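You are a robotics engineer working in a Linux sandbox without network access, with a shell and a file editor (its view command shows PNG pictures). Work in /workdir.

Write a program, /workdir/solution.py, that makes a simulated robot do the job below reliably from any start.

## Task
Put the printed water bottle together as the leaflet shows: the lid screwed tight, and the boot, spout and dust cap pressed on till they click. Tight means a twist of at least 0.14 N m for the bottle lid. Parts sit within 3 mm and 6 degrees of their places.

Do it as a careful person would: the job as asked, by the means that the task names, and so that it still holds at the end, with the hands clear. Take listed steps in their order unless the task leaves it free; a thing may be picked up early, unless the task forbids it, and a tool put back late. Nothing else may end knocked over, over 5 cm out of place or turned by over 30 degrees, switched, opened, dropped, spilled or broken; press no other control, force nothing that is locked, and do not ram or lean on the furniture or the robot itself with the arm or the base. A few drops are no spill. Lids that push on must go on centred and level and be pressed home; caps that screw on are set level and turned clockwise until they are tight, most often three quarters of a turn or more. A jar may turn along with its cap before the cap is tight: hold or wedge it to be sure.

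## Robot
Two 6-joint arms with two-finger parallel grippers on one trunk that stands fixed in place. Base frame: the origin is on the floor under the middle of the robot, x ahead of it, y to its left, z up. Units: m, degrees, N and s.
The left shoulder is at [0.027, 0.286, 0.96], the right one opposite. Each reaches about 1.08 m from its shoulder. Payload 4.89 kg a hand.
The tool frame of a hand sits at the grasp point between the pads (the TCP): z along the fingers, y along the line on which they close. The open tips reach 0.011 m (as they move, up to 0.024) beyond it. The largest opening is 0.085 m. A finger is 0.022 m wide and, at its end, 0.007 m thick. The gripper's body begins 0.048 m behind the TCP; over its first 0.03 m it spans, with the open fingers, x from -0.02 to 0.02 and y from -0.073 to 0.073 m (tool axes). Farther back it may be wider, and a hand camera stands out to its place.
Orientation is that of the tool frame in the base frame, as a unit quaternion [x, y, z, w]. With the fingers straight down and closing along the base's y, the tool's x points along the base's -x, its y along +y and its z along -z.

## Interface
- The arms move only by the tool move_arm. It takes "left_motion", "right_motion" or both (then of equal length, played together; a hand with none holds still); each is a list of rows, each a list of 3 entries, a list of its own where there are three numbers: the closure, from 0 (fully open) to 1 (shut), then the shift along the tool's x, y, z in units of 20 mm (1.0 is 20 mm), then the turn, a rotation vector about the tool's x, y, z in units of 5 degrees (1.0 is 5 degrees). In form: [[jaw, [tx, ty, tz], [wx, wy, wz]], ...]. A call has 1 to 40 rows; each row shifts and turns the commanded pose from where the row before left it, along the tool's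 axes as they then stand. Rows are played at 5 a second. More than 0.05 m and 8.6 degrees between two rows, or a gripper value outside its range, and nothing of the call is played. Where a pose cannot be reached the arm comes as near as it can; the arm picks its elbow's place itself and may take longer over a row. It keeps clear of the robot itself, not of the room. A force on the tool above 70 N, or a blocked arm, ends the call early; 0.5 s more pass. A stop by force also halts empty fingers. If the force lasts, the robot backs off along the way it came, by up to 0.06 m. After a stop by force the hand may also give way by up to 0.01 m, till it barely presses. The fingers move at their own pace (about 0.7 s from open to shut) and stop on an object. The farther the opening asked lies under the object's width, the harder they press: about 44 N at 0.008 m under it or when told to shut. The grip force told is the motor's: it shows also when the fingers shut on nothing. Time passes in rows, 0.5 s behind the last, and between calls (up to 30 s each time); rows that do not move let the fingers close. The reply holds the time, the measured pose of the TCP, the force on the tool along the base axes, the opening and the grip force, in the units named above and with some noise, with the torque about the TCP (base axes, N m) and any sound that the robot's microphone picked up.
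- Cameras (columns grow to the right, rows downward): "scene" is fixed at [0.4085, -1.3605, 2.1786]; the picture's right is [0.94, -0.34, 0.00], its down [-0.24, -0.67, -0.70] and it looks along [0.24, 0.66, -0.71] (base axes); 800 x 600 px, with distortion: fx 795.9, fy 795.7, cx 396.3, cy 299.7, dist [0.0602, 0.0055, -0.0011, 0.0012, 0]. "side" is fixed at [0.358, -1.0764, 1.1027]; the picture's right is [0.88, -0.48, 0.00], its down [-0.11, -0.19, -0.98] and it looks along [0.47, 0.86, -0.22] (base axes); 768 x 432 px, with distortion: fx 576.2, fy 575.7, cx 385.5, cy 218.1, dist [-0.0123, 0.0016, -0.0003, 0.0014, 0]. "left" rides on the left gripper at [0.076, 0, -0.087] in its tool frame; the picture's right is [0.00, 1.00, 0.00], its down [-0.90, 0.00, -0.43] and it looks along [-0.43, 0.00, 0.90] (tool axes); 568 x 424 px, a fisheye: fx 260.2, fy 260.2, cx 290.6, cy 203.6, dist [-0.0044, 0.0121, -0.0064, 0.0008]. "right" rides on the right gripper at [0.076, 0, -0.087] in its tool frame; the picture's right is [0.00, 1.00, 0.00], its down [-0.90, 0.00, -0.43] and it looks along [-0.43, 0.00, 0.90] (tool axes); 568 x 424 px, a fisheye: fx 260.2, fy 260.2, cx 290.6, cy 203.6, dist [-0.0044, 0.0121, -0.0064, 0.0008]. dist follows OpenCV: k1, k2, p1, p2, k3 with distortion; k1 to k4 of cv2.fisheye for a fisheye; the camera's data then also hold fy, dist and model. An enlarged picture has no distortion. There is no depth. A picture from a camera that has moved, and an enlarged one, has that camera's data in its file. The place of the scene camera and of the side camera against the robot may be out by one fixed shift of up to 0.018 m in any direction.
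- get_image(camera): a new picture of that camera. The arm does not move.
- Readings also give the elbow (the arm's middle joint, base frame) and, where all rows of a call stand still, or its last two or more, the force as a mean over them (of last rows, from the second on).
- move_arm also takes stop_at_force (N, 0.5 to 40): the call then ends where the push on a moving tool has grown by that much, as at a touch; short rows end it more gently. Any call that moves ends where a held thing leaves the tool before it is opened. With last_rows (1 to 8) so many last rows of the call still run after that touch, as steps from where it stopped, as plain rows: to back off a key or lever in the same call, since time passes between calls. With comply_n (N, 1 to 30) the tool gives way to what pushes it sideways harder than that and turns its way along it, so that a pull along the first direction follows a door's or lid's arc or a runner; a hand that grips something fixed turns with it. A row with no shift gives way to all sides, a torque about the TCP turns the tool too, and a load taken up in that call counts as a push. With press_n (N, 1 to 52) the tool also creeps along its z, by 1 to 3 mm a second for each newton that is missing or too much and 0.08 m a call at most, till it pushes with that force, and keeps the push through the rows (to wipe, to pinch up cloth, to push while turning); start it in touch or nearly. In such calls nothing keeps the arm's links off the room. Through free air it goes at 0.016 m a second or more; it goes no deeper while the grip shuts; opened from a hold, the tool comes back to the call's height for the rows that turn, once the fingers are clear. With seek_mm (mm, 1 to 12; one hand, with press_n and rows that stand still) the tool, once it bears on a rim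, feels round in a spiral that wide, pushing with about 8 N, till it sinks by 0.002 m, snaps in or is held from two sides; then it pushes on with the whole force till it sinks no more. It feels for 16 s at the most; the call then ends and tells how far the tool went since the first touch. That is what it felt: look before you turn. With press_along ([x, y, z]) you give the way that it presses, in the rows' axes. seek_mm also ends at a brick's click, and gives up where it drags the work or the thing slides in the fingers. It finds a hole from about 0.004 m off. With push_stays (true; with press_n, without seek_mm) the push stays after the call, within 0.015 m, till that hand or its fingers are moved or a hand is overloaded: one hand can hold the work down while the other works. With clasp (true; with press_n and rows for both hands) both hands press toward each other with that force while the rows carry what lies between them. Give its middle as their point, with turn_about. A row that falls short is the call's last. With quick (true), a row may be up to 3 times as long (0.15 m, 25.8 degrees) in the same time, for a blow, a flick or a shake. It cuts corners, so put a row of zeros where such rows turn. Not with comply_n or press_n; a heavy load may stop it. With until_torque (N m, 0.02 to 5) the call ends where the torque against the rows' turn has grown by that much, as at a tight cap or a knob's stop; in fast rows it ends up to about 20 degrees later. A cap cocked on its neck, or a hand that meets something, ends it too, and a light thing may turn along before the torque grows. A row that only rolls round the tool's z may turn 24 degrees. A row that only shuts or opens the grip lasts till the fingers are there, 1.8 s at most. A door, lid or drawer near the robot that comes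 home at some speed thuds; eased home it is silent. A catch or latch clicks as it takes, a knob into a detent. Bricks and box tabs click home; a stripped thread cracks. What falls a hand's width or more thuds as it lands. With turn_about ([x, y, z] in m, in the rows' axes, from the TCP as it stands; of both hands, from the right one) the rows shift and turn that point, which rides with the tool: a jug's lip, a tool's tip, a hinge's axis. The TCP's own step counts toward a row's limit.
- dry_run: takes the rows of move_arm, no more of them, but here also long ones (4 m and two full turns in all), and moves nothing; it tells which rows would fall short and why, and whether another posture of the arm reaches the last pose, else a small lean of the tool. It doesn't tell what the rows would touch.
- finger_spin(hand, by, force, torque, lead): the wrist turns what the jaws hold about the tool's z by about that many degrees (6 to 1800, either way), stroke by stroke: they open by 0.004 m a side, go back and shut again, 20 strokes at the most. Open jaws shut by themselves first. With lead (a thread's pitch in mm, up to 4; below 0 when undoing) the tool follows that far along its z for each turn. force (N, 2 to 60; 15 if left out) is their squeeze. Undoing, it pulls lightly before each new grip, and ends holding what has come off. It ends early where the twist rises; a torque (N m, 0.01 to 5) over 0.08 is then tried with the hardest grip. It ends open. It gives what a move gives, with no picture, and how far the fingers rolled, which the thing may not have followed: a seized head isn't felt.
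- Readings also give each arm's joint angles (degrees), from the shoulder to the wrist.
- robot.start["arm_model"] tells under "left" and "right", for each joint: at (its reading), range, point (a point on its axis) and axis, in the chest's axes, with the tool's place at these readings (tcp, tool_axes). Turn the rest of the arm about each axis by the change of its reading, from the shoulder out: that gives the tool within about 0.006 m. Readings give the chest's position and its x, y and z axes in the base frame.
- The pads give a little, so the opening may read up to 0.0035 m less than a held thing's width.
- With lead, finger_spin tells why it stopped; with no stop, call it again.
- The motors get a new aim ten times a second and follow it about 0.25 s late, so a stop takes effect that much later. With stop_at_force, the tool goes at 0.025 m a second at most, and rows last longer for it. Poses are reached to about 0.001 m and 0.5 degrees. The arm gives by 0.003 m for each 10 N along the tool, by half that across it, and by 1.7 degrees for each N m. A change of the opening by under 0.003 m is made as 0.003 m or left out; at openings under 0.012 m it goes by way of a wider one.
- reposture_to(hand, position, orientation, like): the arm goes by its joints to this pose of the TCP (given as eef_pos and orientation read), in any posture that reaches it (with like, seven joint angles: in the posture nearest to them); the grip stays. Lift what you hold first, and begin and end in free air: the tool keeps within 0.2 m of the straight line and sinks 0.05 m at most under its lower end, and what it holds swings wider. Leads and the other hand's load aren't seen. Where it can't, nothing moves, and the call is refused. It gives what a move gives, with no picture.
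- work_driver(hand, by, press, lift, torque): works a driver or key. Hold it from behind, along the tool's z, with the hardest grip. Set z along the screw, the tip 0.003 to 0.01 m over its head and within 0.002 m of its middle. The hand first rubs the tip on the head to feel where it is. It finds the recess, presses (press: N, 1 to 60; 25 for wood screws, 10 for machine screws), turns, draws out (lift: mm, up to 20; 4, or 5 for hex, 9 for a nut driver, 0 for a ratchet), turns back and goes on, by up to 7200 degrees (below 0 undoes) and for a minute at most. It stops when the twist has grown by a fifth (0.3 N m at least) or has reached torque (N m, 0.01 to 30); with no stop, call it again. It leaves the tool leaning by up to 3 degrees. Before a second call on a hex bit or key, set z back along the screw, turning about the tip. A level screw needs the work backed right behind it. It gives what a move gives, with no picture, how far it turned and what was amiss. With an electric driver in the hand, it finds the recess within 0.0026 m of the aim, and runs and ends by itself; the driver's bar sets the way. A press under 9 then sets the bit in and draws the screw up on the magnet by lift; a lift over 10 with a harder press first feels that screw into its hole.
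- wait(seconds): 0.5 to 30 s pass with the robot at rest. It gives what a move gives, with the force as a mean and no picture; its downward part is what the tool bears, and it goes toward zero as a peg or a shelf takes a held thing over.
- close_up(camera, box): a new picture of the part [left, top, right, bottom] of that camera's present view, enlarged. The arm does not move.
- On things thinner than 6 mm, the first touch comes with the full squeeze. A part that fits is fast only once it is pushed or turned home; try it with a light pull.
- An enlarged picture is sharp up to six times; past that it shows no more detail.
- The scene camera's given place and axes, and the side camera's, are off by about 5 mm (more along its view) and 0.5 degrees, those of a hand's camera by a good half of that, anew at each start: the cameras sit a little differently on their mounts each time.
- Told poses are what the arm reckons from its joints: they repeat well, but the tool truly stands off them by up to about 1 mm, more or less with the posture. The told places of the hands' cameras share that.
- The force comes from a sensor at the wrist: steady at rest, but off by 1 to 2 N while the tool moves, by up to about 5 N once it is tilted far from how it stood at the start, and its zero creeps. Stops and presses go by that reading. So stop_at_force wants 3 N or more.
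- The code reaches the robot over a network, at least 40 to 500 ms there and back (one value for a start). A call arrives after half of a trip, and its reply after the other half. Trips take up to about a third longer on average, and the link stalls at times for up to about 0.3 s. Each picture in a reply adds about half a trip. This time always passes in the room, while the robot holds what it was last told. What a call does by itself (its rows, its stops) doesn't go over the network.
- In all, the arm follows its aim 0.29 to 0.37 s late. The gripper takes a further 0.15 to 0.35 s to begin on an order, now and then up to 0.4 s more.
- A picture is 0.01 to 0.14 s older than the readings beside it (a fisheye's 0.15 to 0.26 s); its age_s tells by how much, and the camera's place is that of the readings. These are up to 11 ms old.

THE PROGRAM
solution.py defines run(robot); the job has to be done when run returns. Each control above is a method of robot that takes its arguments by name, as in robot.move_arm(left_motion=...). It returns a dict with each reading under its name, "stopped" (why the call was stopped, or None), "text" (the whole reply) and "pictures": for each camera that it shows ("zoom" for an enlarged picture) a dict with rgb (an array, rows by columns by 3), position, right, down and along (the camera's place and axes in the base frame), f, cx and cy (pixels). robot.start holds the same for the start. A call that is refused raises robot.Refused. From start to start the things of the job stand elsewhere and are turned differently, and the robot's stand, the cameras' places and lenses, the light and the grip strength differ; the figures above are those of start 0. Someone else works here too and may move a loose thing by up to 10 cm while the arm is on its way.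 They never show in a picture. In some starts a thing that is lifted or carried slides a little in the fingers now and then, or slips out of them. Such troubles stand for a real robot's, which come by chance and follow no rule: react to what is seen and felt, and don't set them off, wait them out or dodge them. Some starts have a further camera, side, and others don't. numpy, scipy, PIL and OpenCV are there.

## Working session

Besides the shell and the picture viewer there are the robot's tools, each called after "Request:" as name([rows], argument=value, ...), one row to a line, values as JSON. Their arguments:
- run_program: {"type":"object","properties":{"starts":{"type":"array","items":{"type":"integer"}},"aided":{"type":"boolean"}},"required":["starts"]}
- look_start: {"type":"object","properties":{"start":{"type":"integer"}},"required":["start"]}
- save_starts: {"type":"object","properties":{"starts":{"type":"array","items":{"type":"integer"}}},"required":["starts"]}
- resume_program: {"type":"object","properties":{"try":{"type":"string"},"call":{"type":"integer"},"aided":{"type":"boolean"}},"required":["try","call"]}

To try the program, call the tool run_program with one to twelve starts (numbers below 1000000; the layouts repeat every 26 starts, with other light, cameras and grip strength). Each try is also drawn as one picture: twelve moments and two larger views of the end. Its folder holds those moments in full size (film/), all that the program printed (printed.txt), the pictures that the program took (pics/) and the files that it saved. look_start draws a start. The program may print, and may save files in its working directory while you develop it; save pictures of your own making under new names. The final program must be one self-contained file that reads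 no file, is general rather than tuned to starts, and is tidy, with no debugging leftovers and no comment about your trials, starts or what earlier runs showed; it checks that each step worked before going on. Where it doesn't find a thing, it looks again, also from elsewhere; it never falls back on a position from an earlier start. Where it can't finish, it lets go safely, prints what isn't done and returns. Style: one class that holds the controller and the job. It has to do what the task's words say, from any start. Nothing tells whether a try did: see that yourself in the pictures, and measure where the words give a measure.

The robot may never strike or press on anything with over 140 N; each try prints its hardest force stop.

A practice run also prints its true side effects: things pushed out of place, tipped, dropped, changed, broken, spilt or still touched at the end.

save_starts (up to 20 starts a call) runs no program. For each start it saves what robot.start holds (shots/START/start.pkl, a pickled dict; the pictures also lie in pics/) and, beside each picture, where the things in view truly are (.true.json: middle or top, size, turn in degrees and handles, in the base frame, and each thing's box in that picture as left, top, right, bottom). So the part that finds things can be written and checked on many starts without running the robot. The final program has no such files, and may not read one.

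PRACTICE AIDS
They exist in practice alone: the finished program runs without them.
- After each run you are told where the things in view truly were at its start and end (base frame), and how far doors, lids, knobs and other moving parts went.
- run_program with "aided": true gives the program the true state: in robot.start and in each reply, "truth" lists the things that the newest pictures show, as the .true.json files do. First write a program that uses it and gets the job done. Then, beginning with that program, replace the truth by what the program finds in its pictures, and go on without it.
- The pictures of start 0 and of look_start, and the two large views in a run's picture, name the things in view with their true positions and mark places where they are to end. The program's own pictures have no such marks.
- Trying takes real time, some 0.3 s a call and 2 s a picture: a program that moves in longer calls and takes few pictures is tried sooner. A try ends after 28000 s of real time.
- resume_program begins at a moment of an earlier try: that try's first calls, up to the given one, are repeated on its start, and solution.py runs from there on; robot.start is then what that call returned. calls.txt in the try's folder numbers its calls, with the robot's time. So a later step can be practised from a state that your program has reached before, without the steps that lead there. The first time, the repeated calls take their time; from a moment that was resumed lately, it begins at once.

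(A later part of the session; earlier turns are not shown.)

View /workdir/m1.png

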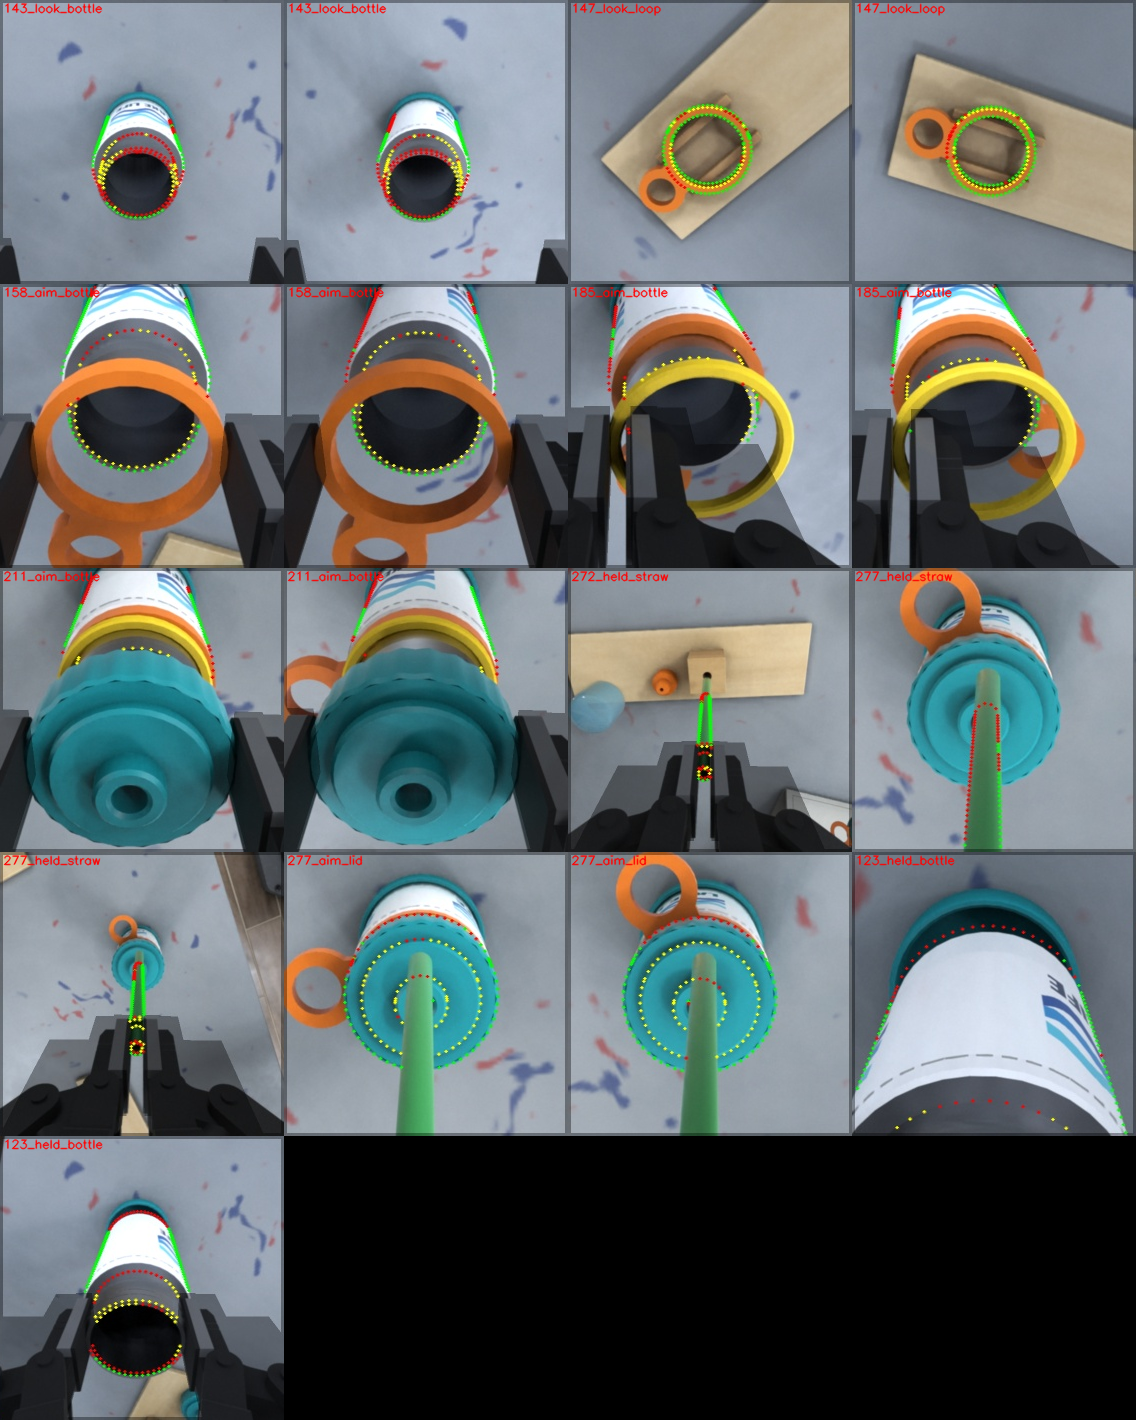

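```bash
cd /workdir && cat build.sh && wc -l src/* && cat src/a_geometry.py src/b_parts.py
```

```text
#!/bin/bash
# build.sh [dev]
cd /workdir; cat src/[a-e]_*.py > solution.py
[ "$1" = dev ] && cat dev/tail.py >> solution.py
python3 -m pyflakes solution.py 2>/dev/null; python3 -c "import ast;ast.parse(open('solution.py').read())"; wc -l solution.py
   76 src/a_geometry.py
  143 src/b_parts.py
  231 src/c_sight.py
   97 src/d_arms.py
  577 src/e_job.py
 1124 total
"""Puts the printed water bottle together, in the order of its leaflet.

Every part is a body of revolution. The hand cameras find it by its colour and measure it by
fitting its outline. A part is gripped upright (after being stood up, if need be), measured in
the hand, brought over its seat, lowered by touch and then pressed or screwed home.
"""
from functools import lru_cache
from types import SimpleNamespace as Rec

import cv2
import numpy as np
from scipy.spatial.transform import Rotation

MM = 0.001
AHEAD, LEFT, UP = np.eye(3)
STILL = np.zeros(3)


# ---------------------------------------------------------------- geometry

def unit(v):
    v = np.asarray(v, float)
    return v / np.maximum(np.linalg.norm(v, axis=-1, keepdims=True), 1e-12)


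def length(v):
    return np.linalg.norm(v, axis=-1)


def flat(v):
    return v * np.array([1.0, 1.0, 0.0])


def ramp(x, zero, one):
    return np.clip((x - zero) / (one - zero), 0, 1)


def turn(vector):
    """The matrix of a rotation vector in radians."""
    return cv2.Rodrigues(np.asarray(vector, float))[0]


def turn_vector(matrix):
    return Rotation.from_matrix(matrix).as_rotvec()


def heading(degrees):
    radians = np.radians(degrees)
    return np.stack([np.cos(radians), np.sin(radians), 0 * radians], -1)


def frame(z, x=None):
    """Axes with the given z, and with x as near to the given one as can be."""
    z = unit(z)
    if x is None:
        x = np.eye(3)[np.argmin(np.abs(z))]
    x = unit(x - z * (x @ z))
    return np.column_stack([x, np.cross(z, x), z])


def down(yaw):
    """The tool's axes with the fingers straight down and the camera toward this heading."""
    return frame(-UP, heading(yaw))


def angle(a, b):
    return np.degrees(np.arccos(np.clip(unit(a) @ unit(b), -1, 1)))


def angle_about(axis, a, b):
    """The turn about the axis, in radians, that takes a to b."""
    return np.arctan2(axis @ np.cross(a, b), a @ b - (axis @ a) * (axis @ b))


def changed(record, **fields):
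    return Rec(**{**vars(record), **fields})


# ---------------------------------------------------------------- the parts

def shape(name, colour, patch, *corners):
    """A body of revolution, from the corners (radius, height in mm) of its section.

    patch is about how much of its colour shows, in square mm.
    """
    section = np.array(corners + corners[:1]) * MM
    radius, height = section.max(0)
    return Rec(name=name, colour=colour, patch=patch * MM ** 2, section=section, radius=radius, girth=radius,
               height=height)


def cylinder(name, radius, height):
    return shape(name, None, 0, (0, 0), (radius, 0), (radius, height), (0, height))


BOOT = shape("boot", "teal", 3400, (0, 0), (29.9, 0), (31.44, 2.2), (31.44, 18.7), (30.8, 19.8), (29.4, 19.8),
             (28.3, 17.5), (28.3, 3.8), (0, 3.8))
BOTTLE = shape("bottle", "white", 150, (0, 0), (26.1, 0), (28.16, 3.7), (28.4, 98), (27.1, 99.7), (22.3, 99.7),
               (22.3, 120), (21.3, 123.75), (19.56, 123.75), (19.56, 10), (0, 10))
LOOP = shape("carry loop", "orange", 1200, (23.3, 0), (27.6, 0), (27.6, 8.06), (23.3, 8.06))
RING = shape("sealing ring", "yellow", 700, (24, 0), (26.2, 0), (27.04, 1), (27.04, 4.2), (26.2, 5.2), (24, 5.2),
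             (23.1, 4.2), (23.1, 1))
LID = shape("lid", "teal", 2800, (23.1, 0), (27.35, 0), (27.38, 15.2), (26.47, 16.2), (21, 16.2), (21, 19.2),
            (20, 20.2), (9, 20.2), (9, 26.2), (8, 27.2), (5.5, 27.2), (4.4, 26.2), (4.4, 13.15), (23.1, 13.15))
STRAW = shape("straw", "green", 600, (2.5, 0), (3.6, 0), (3.6, 118), (6.95, 118), (6.95, 121), (3.55, 121),
              (3.55, 135), (2.5, 135))
SPOUT = shape("spout", "orange", 700, (9.5, 0), (13.45, 0), (13.41, 13.24), (8, 17.1), (7.2, 29.1), (5.5, 31.15),
              (1.95, 31.15), (1.95, 24), (9.5, 12))
CAP = shape("dust cap", "blue", 2200, (0, 0), (23.9, 0), (23.9, 34.6), (22.2, 40.4), (17.3, 43.5), (0, 43.5))
PARTS = (BOOT, BOTTLE, LOOP, RING, LID, STRAW, SPOUT, CAP)
CLICKING = (BOTTLE, SPOUT, CAP)
LOOP.girth = 55 * MM                            # with its eye
EYE_OUT, EYE_RADIUS = 40 * MM, 11.7 * MM
PITCH = 4 * MM
BOARD = 8 * MM
BLOCK = cylinder("straw block", 25, 44)
TOTE = cylinder("tote", 10000, 70)              # these two are so wide that they stand for walls
LEAFLET = cylinder("leaflet", 10000, 300)


def seating(part, on, seat, rim, entered):
    """Where a part goes: the part that guides it, and heights of its bottom over the bench in mm.

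    It is home at seat, begins to be guided at rim, and has found its way in once under entered.
    """
    part.on, part.seat, part.rim, part.entered = on, seat * MM, rim * MM, entered * MM


seating(BOOT, None, 0, 0, 0)
seating(BOTTLE, BOOT, 4, 20, 12)
seating(LOOP, BOTTLE, 104, 128, 122)
seating(RING, BOTTLE, 112, 128, 130)
seating(LID, BOTTLE, 117, 128, 126.7)
seating(STRAW, LID, 26, 144, 120)
seating(SPOUT, LID, 137, 144, 146)
seating(CAP, LID, 133, 137, 139)


def grips(height, depths, width, opening, ask, tilts, wall=0):
    """Ways to hold a part at this height of it, all in mm.

    The fingertips reach one of the depths beyond that place, and the fingers lean against the
    part's axis by one of the tilts (degrees). wall is the radius of a wall that is pinched.
    """
    ways = []
    for tilt in tilts:
        axis = turn(-LEFT * np.radians(tilt)) @ -UP
        for rank, depth in enumerate(depths):
            for aside in {wall, -wall}:
                base = UP * tip_reach(width * MM) + (LEFT * aside - UP * depth - axis * height) * MM
                ways.append(Rec(base=base, axis=axis, tilt=tilt, rank=rank, width=width * MM, opening=opening * MM,
                                ask=ask * MM))
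    return ways


def tip_reach(width):
    """How far the fingertips reach beyond the TCP at this opening."""
    return np.sqrt(0.057 ** 2 - (width / 2 - 0.006) ** 2) - 0.0326


ANY_TILT = range(-135, 136, 15)
BOOT.grips = grips(15, (7,), 3.5, 28, 0, (0, 10, -10, 20, -20), wall=29.3) + grips(10, (4,), 62, 82, 52, (120, 135))
BOTTLE.grips = grips(112, (10,), 44.6, 66, 34, (0,)) + grips(85, (16, 10, 5), 56.5, 78, 46, set(ANY_TILT) - {0})
LOOP.grips = grips(5, (3.8, 2.4), 55, 70, 51.5, (0, 8, -8, 20, -20))
RING.grips = grips(3.5, (2.2, 1), 6, 20, 0, (0, 8, -8, 20, -20), wall=23.7)
LID.grips = grips(10, (6, 4, 1.5), 55, 72, 45, ANY_TILT)
STRAW.grips = grips(128, (6,), 7, 24, 0, (0,)) + grips(90, (-2.5, -4), 7, 24, 0, (-45, -60))
SPOUT.grips = grips(8, (5.5, 3.5, 1), 26.8, 42, 16, ANY_TILT)
CAP.grips = grips(20, (12, 7, 2), 47, 64, 41, ANY_TILT)

# How much a pixel has each colour, from the logs of green/red and blue/green against the bench's.
COLOURS = {
    "teal": lambda a, b: ramp(a, 0.35, 0.75) * ramp(b, -0.5, -0.25) * ramp(b, 0.5, 0.3),
    "orange": lambda a, b: ramp(a, -0.3, -0.55) * ramp(b, -0.3, -0.6),
    "yellow": lambda a, b: ramp(b, -0.6, -1.0) * ramp(a, -0.5, -0.35) * ramp(a, 0.3, 0.1),
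    "green": lambda a, b: ramp(a, 0.2, 0.5) * ramp(b, -0.2, -0.45),
    "blue": lambda a, b: ramp(a, 0.05, 0.2) * ramp(a, 0.7, 0.5) * ramp(b, -0.2, -0.05) * ramp(b - a, 0.1, 0),
    "print": lambda a, b: ramp(a, 0.15, 0.3) * ramp(b, -0.02, 0.08),
    "wood": lambda a, b: ramp(a, -0.03, -0.1) * ramp(a, -0.6, -0.45) * ramp(b, -0.1, -0.2),
}


def pose_of(part, base, axis=UP):
    """A part with the middle of its bottom at base."""
    return Rec(part=part, base=base, axis=axis, middle=base + axis * part.height / 2)


def from_tool(pose, place, axes):
    return pose_of(pose.part, place + axes @ pose.base, axes @ pose.axis)


def tool_pose(held, base, axis, side):
    """Where the tool is when what it holds lies at base along axis, with the fingers closing along side."""
    axes = frame(axis, side) @ frame(held.axis, LEFT).T
    return base - axes @ held.base, axes


def half_height(part, axis):
    """About how high the middle of a part lies above what it rests on."""
    return abs(axis[2]) * part.height / 2 + np.hypot(*axis[:2]) * part.radius


def lowest(pose):
    radii, heights = pose.part.section.T
    return pose.base[2] + (heights * pose.axis[2] - radii * np.hypot(*pose.axis[:2])).min()


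def distance(pose, points):
    """At least how far the points lie from a part; below 0 inside it."""
    along = (points - pose.middle) @ pose.axis
    across = np.sqrt(np.maximum(((points - pose.middle) ** 2).sum(1) - along ** 2, 0))
    return np.maximum(across - pose.part.girth, np.abs(along) - pose.part.height / 2)


def skin(pose):
    """Points on the cylinder round a part."""
    around = heading(np.arange(0, 360, 20)) @ frame(pose.axis).T * pose.part.girth
    heights = np.linspace(0, pose.part.height, int(pose.part.height / 0.015) + 2)
    return (pose.base + heights[:, None, None] * pose.axis + around).reshape(-1, 3)
```

```bash
cd /workdir && cat src/c_sight.py
```

```text
# ---------------------------------------------------------------- seeing

def corrected(view, fix):
    """The view after a small shift and turn of its camera, both along the tool's axes."""
    return changed(view, eye=view.eye + view.tool @ fix[:3], axes=turn(view.tool @ fix[3:]) @ view.axes)


def project(view, points):
    q = (points - view.eye) @ view.axes
    return q[..., :2] / np.maximum(q[..., 2:], MM) * view.f + view.centre


def on_plane(view, pixel, z):
    """Where the ray through a pixel meets the level plane at height z."""
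    ray = view.axes @ np.append((pixel - view.centre) / view.f, 1)
    return view.eye + ray * (z - view.eye[2]) / min(ray[2], -0.05)


def pick(image, pixels, outside=0):
    """The image's values at the nearest pixels."""
    columns, rows = np.moveaxis(np.round(pixels).astype(int), -1, 0)
    inside = (columns >= 0) & (rows >= 0) & (columns < image.shape[1]) & (rows < image.shape[0])
    return np.where(inside, image[rows * inside, columns * inside], outside)


def colour_map(view, colour):
    if colour not in view.maps:
        red, green, blue = np.moveaxis(view.logs, 2, 0)
        if colour == "white":
            view.maps[colour] = np.maximum(3 * np.clip(blue, -0.5, 1), 1.5 * colour_map(view, "print"))
        else:
            view.maps[colour] = COLOURS[colour](green - red, blue - green).astype(np.float32)
    return view.maps[colour]


def cast(section, eye, rays):
    """The distance along each ray to a body of revolution, all in the body's own frame."""
    (r0, z0), (r1, z1) = section[:-1].T, section[1:].T
    z1 = np.where(np.abs(z1 - z0) < 1e-6, z0 + 1e-6, z1)
    slope = (r1 - r0) / (z1 - z0)
    rise = rays[:, 2:]
    radius, growth = r0 + slope * (eye[2] - z0), slope * rise
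    a = (rays[:, :2] ** 2).sum(1, keepdims=True) - growth ** 2
    b = rays[:, :2] @ eye[:2, None] - radius * growth
    c = eye[:2] @ eye[:2] - radius ** 2
    with np.errstate(invalid="ignore", divide="ignore"):
        root = np.sqrt(b * b - a * c)
        far = np.stack([(-b - root) / a, (-b + root) / a])
        share = (eye[2] + far * rise - z0) / (z1 - z0)
        return np.where((far > 0) & (share >= 0) & (share <= 1), far, np.inf).min((0, 2))


def outline(part, base, axis, view, gap):
    """Points, a gap apart, on the edges that the view shows of a part whose bottom is at base.

    With each comes the direction across the edge, and whether it lies on the silhouette.
    """
    axes, section = frame(axis), part.section
    eye = (view.eye - base) @ axes
    steps = np.diff(section, axis=0)
    normals = unit(steps[:, ::-1] * [1, -1])
    away, bearing = max(np.hypot(*eye[:2]), 1e-6), np.arctan2(eye[1], eye[0])
    found = []
    for corner, step, before, after in zip(section, steps, np.roll(normals, 1, 0), normals):
        radius, z = corner
        if radius > 0:
            phi = np.linspace(0, 2 * np.pi, int(2 * np.pi * radius / gap) + 4, endpoint=False)
            sight = np.column_stack([away * np.cos(phi - bearing) - radius, np.full(len(phi), eye[2] - z)])
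            facing = (sight @ before > 0).astype(int) + (sight @ after > 0)
            convex = before[0] * after[1] > before[1] * after[0]
            found += [(p, *corner, *(before + after), 0, 0, 1)
                      for p in phi[((facing == 1) & convex) | ((facing == 2) & (before @ after < 0.6))]]
        if after[0] > 0.05:
            cosine = (radius - after[1] / after[0] * (eye[2] - z)) / away
            count = int(length(step) / gap + 0.5) * (abs(cosine) < 1)
            found += [(bearing + side * np.arccos(cosine), *(corner + step * (i + 0.5) / count), *after, *step, 0)
                      for i in range(count) for side in (-1, 1)]
    found = np.array(found)
    radial = heading(np.degrees(found[:, 0]))
    points, out, along = (radial * found[:, [i]] + UP * found[:, [i + 1]] for i in (1, 3, 5))
    sight = points + 0.05 * MM * unit(out) - eye
    across = unit(np.cross(along + np.cross(UP, radial) * found[:, [7]], sight))
    across *= np.where((across * out).sum(1, keepdims=True) < 0, -1, 1)
    seen = cast(section, eye, unit(sight)) > length(sight) - 0.3 * MM
    points, across = points[seen], across[seen]
    rim = np.isinf(cast(section, eye, unit(points + 0.25 * MM * across - eye)))
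    return Rec(points=base + points @ axes.T, across=across @ axes.T, rim=rim, height=points[:, 2])


def hidden(points, view, thing):
    axes, sight = frame(thing.axis), points - view.eye
    return cast(thing.part.section, (view.eye - thing.base) @ axes, unit(sight) @ axes) < length(sight) - MM


def match(part, base, axis, view, reach, gap):
    """Looks for the edge in the picture that belongs to each point of a part's outline.

    Gives the points, the directions across their edges, how far off the edges lie that way
    (within reach, in m), and how clear they are, from 0 to 1.
    """
    line = outline(part, base, axis, view, gap)
    pixels = project(view, line.points)
    keep = pick(view.open, pixels, False)
    for thing in view.things:
        if thing.part is not part:
            keep &= ~hidden(line.points, view, thing)
    points, across, rim, pixels = line.points[keep], line.across[keep], line.rim[keep], pixels[keep]
    if not len(points):
        return Rec(points=points, across=across, rim=rim, off=np.zeros(0), clear=np.zeros(0))
    pixel = length(base + axis * part.height / 2 - view.eye) / view.f
    step = max(pixel, reach / 24)
    count = max(2, int(reach / step + 0.5))
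    stride = (project(view, points + step * across) - pixels)[:, None]
    places = pixels[:, None] + np.arange(-count - 4, count + 5)[:, None] * stride
    aside = unit(stride[..., ::-1] * [1, -1]) * np.clip(gap / pixel / 3, 1, 4)
    places = np.concatenate([places - aside, places, places + aside]).astype(np.float32)

    def strips(image):
        values = cv2.remap(image, places[..., 0], places[..., 1], cv2.INTER_LINEAR, borderMode=cv2.BORDER_REPLICATE)
        return values.reshape(3, len(points), places.shape[1], -1).mean(0)

    light, tone = strips(view.image), strips(colour_map(view, part.colour))[..., 0]
    slope = length(light[:, 5:-3] - light[:, 3:-5]) / (length(light[:, 4:-4]) + 30)
    drop = np.clip((tone[:, :-8] + tone[:, 2:-6] - tone[:, 6:-2] - tone[:, 8:]) / 1.2, 0, 1)
    by_colour = rim & ((line.height[keep] < 0.1) | (part is not BOTTLE))
    clear = ramp(slope, 0.015, 0.07) * np.where(by_colour[:, None], drop, 1)
    left, middle, right = slope[:, :-2], slope[:, 1:-1], slope[:, 2:]
    spots = np.arange(1 - count, count) + np.clip((left - right) / np.minimum(2 * (left + right) - 4 * middle, -1e-6), -0.5, 0.5)
    clear = clear[:, 1:-1] * ((middle >= left) & (middle >= right))
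    best = np.arange(len(points)), np.argmax(clear * (1 + middle) * np.exp(-(spots / count) ** 2), 1)
    return Rec(points=points, across=across, rim=rim, off=spots[best] * step, clear=clear[best])


def solve(rows, offs, weights, stiffness, drift, scale):
    """The robust least-squares step for rows @ step = offs, on springs that have drifted so far."""
    step = np.zeros(len(stiffness))
    for soft in (4 * scale, 2 * scale, scale, scale):
        weighed = rows.T * weights / (1 + ((rows @ step - offs) / soft) ** 2) ** 2
        step = np.linalg.solve(weighed @ rows + np.diag(stiffness), weighed @ offs - stiffness * drift)
    return step


def fit(part, base, axis, views, reaches, gap=2 * MM, give=(0.02, 0.02, 0.02, 30)):
    """Moves a part till its outline lies on the edges in the views.

    The reaches (mm) are those of the successive searches. Springs hold the part near the pose given:
    give is how far it may be expected to move along x, y and z (m) and to tilt (degrees).
    """
    axes, first = frame(axis), base + axis * part.height / 2
    middle, drift = first, np.zeros(5)
    spread = np.array([*give[:3], np.radians(give[3]), np.radians(give[3])])
    for reach in np.array(reaches) * MM:
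        found = [match(part, middle - axis * part.height / 2, axis, view, reach, gap) for view in views]
        points, across, rim, off, clear = (np.concatenate([getattr(f, key) for f in found])
                                           for key in ("points", "across", "rim", "off", "clear"))
        rows = np.column_stack([across, np.cross(points - middle, across) @ axes[:, :2]])
        weights = clear * np.where(rim, 1, 0.05 if reach > 2.5 * MM else 0.5)
        drift = drift + solve(rows, off, weights, (0.4 * reach / spread) ** 2, drift, reach / 4)
        middle, axis = first + drift[:3], turn(axes[:, :2] @ drift[3:]) @ axes[:, 2]
    hit = clear * (np.abs(off) < 0.5 * reach)
    return Rec(part=part, base=middle - axis * part.height / 2, axis=axis, middle=middle,
               share=hit[rim].sum() / (rim.sum() + 5), score=((hit - 0.45) * np.where(rim, 1, 0.5)).sum() * gap)


def patches(part, views, table):
    """Patches of a part's colour and of about its size, the likeliest first, as (view, pixel, place)."""
    found, slack = [], np.log(8 if part is BOTTLE else 3.5)
    for view in views:
        mask = (colour_map(view, "print" if part is BOTTLE else part.colour) > 0.5) & view.open
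        mask = cv2.morphologyEx(mask.astype(np.uint8), cv2.MORPH_CLOSE, np.ones((5, 5)))
        _, _, stats, pixels = cv2.connectedComponentsWithStats(mask)
        for area, pixel in zip(stats[1:, cv2.CC_STAT_AREA], pixels[1:]):
            place = on_plane(view, pixel, table + 0.008 + part.height / 2)
            misfit = abs(np.log(area * (length(place - view.eye) / view.f) ** 2 / part.patch))
            if misfit < slack:
                found.append((misfit + angle(place - view.eye, -UP) / 40, view, pixel, place))
    return [entry[1:] for entry in sorted(found, key=lambda entry: entry[0])]


def identify(part, view, pixel, views, table):
    """The pose of a part that best explains the patch at this pixel of a view."""
    lying = 16 if part.height > 0.1 else 8
    axes = [UP, *heading(np.arange(lying) * 360 / lying)]
    if part in (BOOT, LID, SPOUT, CAP):
        axes += [-UP, *unit(UP + 0.4 * heading(np.arange(4) * 90))]
    size, tries = max(part.radius, part.height / 3) / MM, []
    for axis in axes:
        middle = on_plane(view, pixel, table + 0.006 + half_height(part, axis))
        tries.append(fit(part, middle - axis * part.height / 2, axis, views, (0.7 * size, 0.5 * size, 8, 5, 3), 5 * MM,
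                         give=(0.05, 0.05, 0.01, 25)))
    tries.sort(key=lambda pose: -pose.score)
    return max((fit(part, pose.base, pose.axis, views, (5, 3, 2, 2)) for pose in tries[:4]), key=lambda pose: pose.score)


def candidates(part, views, level, most):
    """Poses at which the views may show a part that rests at about this level, the likeliest first."""
    places, poses = [], []
    for view, pixel, place in patches(part, views, level):
        if len(places) < most and all(length(place - other) > 0.035 for other in places):
            places.append(place)
            near = [other for other in views if other.hand == view.hand and pick(other.open, project(other, place))]
            near.sort(key=lambda other: length(other.eye - place))
            pose = identify(part, view, pixel, near[:2] or [view], level)
            pose.share *= 1 if -0.015 < lowest(pose) - level < 0.035 else 0.5
            poses.append(pose)
    return sorted(poses, key=lambda pose: -pose.share)


def eye_heading(loop, views):
    """The direction in which the eye of the carry loop stands out."""
    around = heading(np.arange(0, 360, 5)) @ frame(loop.axis).T
    points = loop.middle + around[:, None] * EYE_OUT + around[::4] * EYE_RADIUS
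    return around[np.argmax(sum(pick(colour_map(view, LOOP.colour), project(view, points)).sum(1) for view in views))]


def calibration(boot, views):
    """The error of a hand camera's mount and the true place of the upright boot, from views all round it."""
    drift, spread = np.zeros(9), np.repeat([3 * MM, np.radians(0.3), 0.05, 0.01 * MM], (3, 3, 2, 1))
    for reach in np.array([10, 7, 4, 2.5, 1.5, 1, 0.7]) * MM:
        rows, offs, weights = [], [], []
        for view in (corrected(view, drift[:6]) for view in views):
            edges = match(BOOT, boot + drift[6:], UP, view, reach, 1.5 * MM)
            moment = np.cross(edges.points - view.eye, edges.across)
            rows.append(np.hstack([-edges.across @ view.tool, -moment @ view.tool, edges.across]))
            offs.append(edges.off)
            weights.append(edges.clear * edges.rim)
        rows, offs, weights = map(np.concatenate, (rows, offs, weights))
        drift = drift + solve(rows, offs, weights, (0.4 * reach / spread) ** 2, drift, reach / 4)
    return drift[:6], boot + drift[6:], weights[np.abs(offs) < 0.4 * MM].sum() / (np.count_nonzero(weights) + 100)
```

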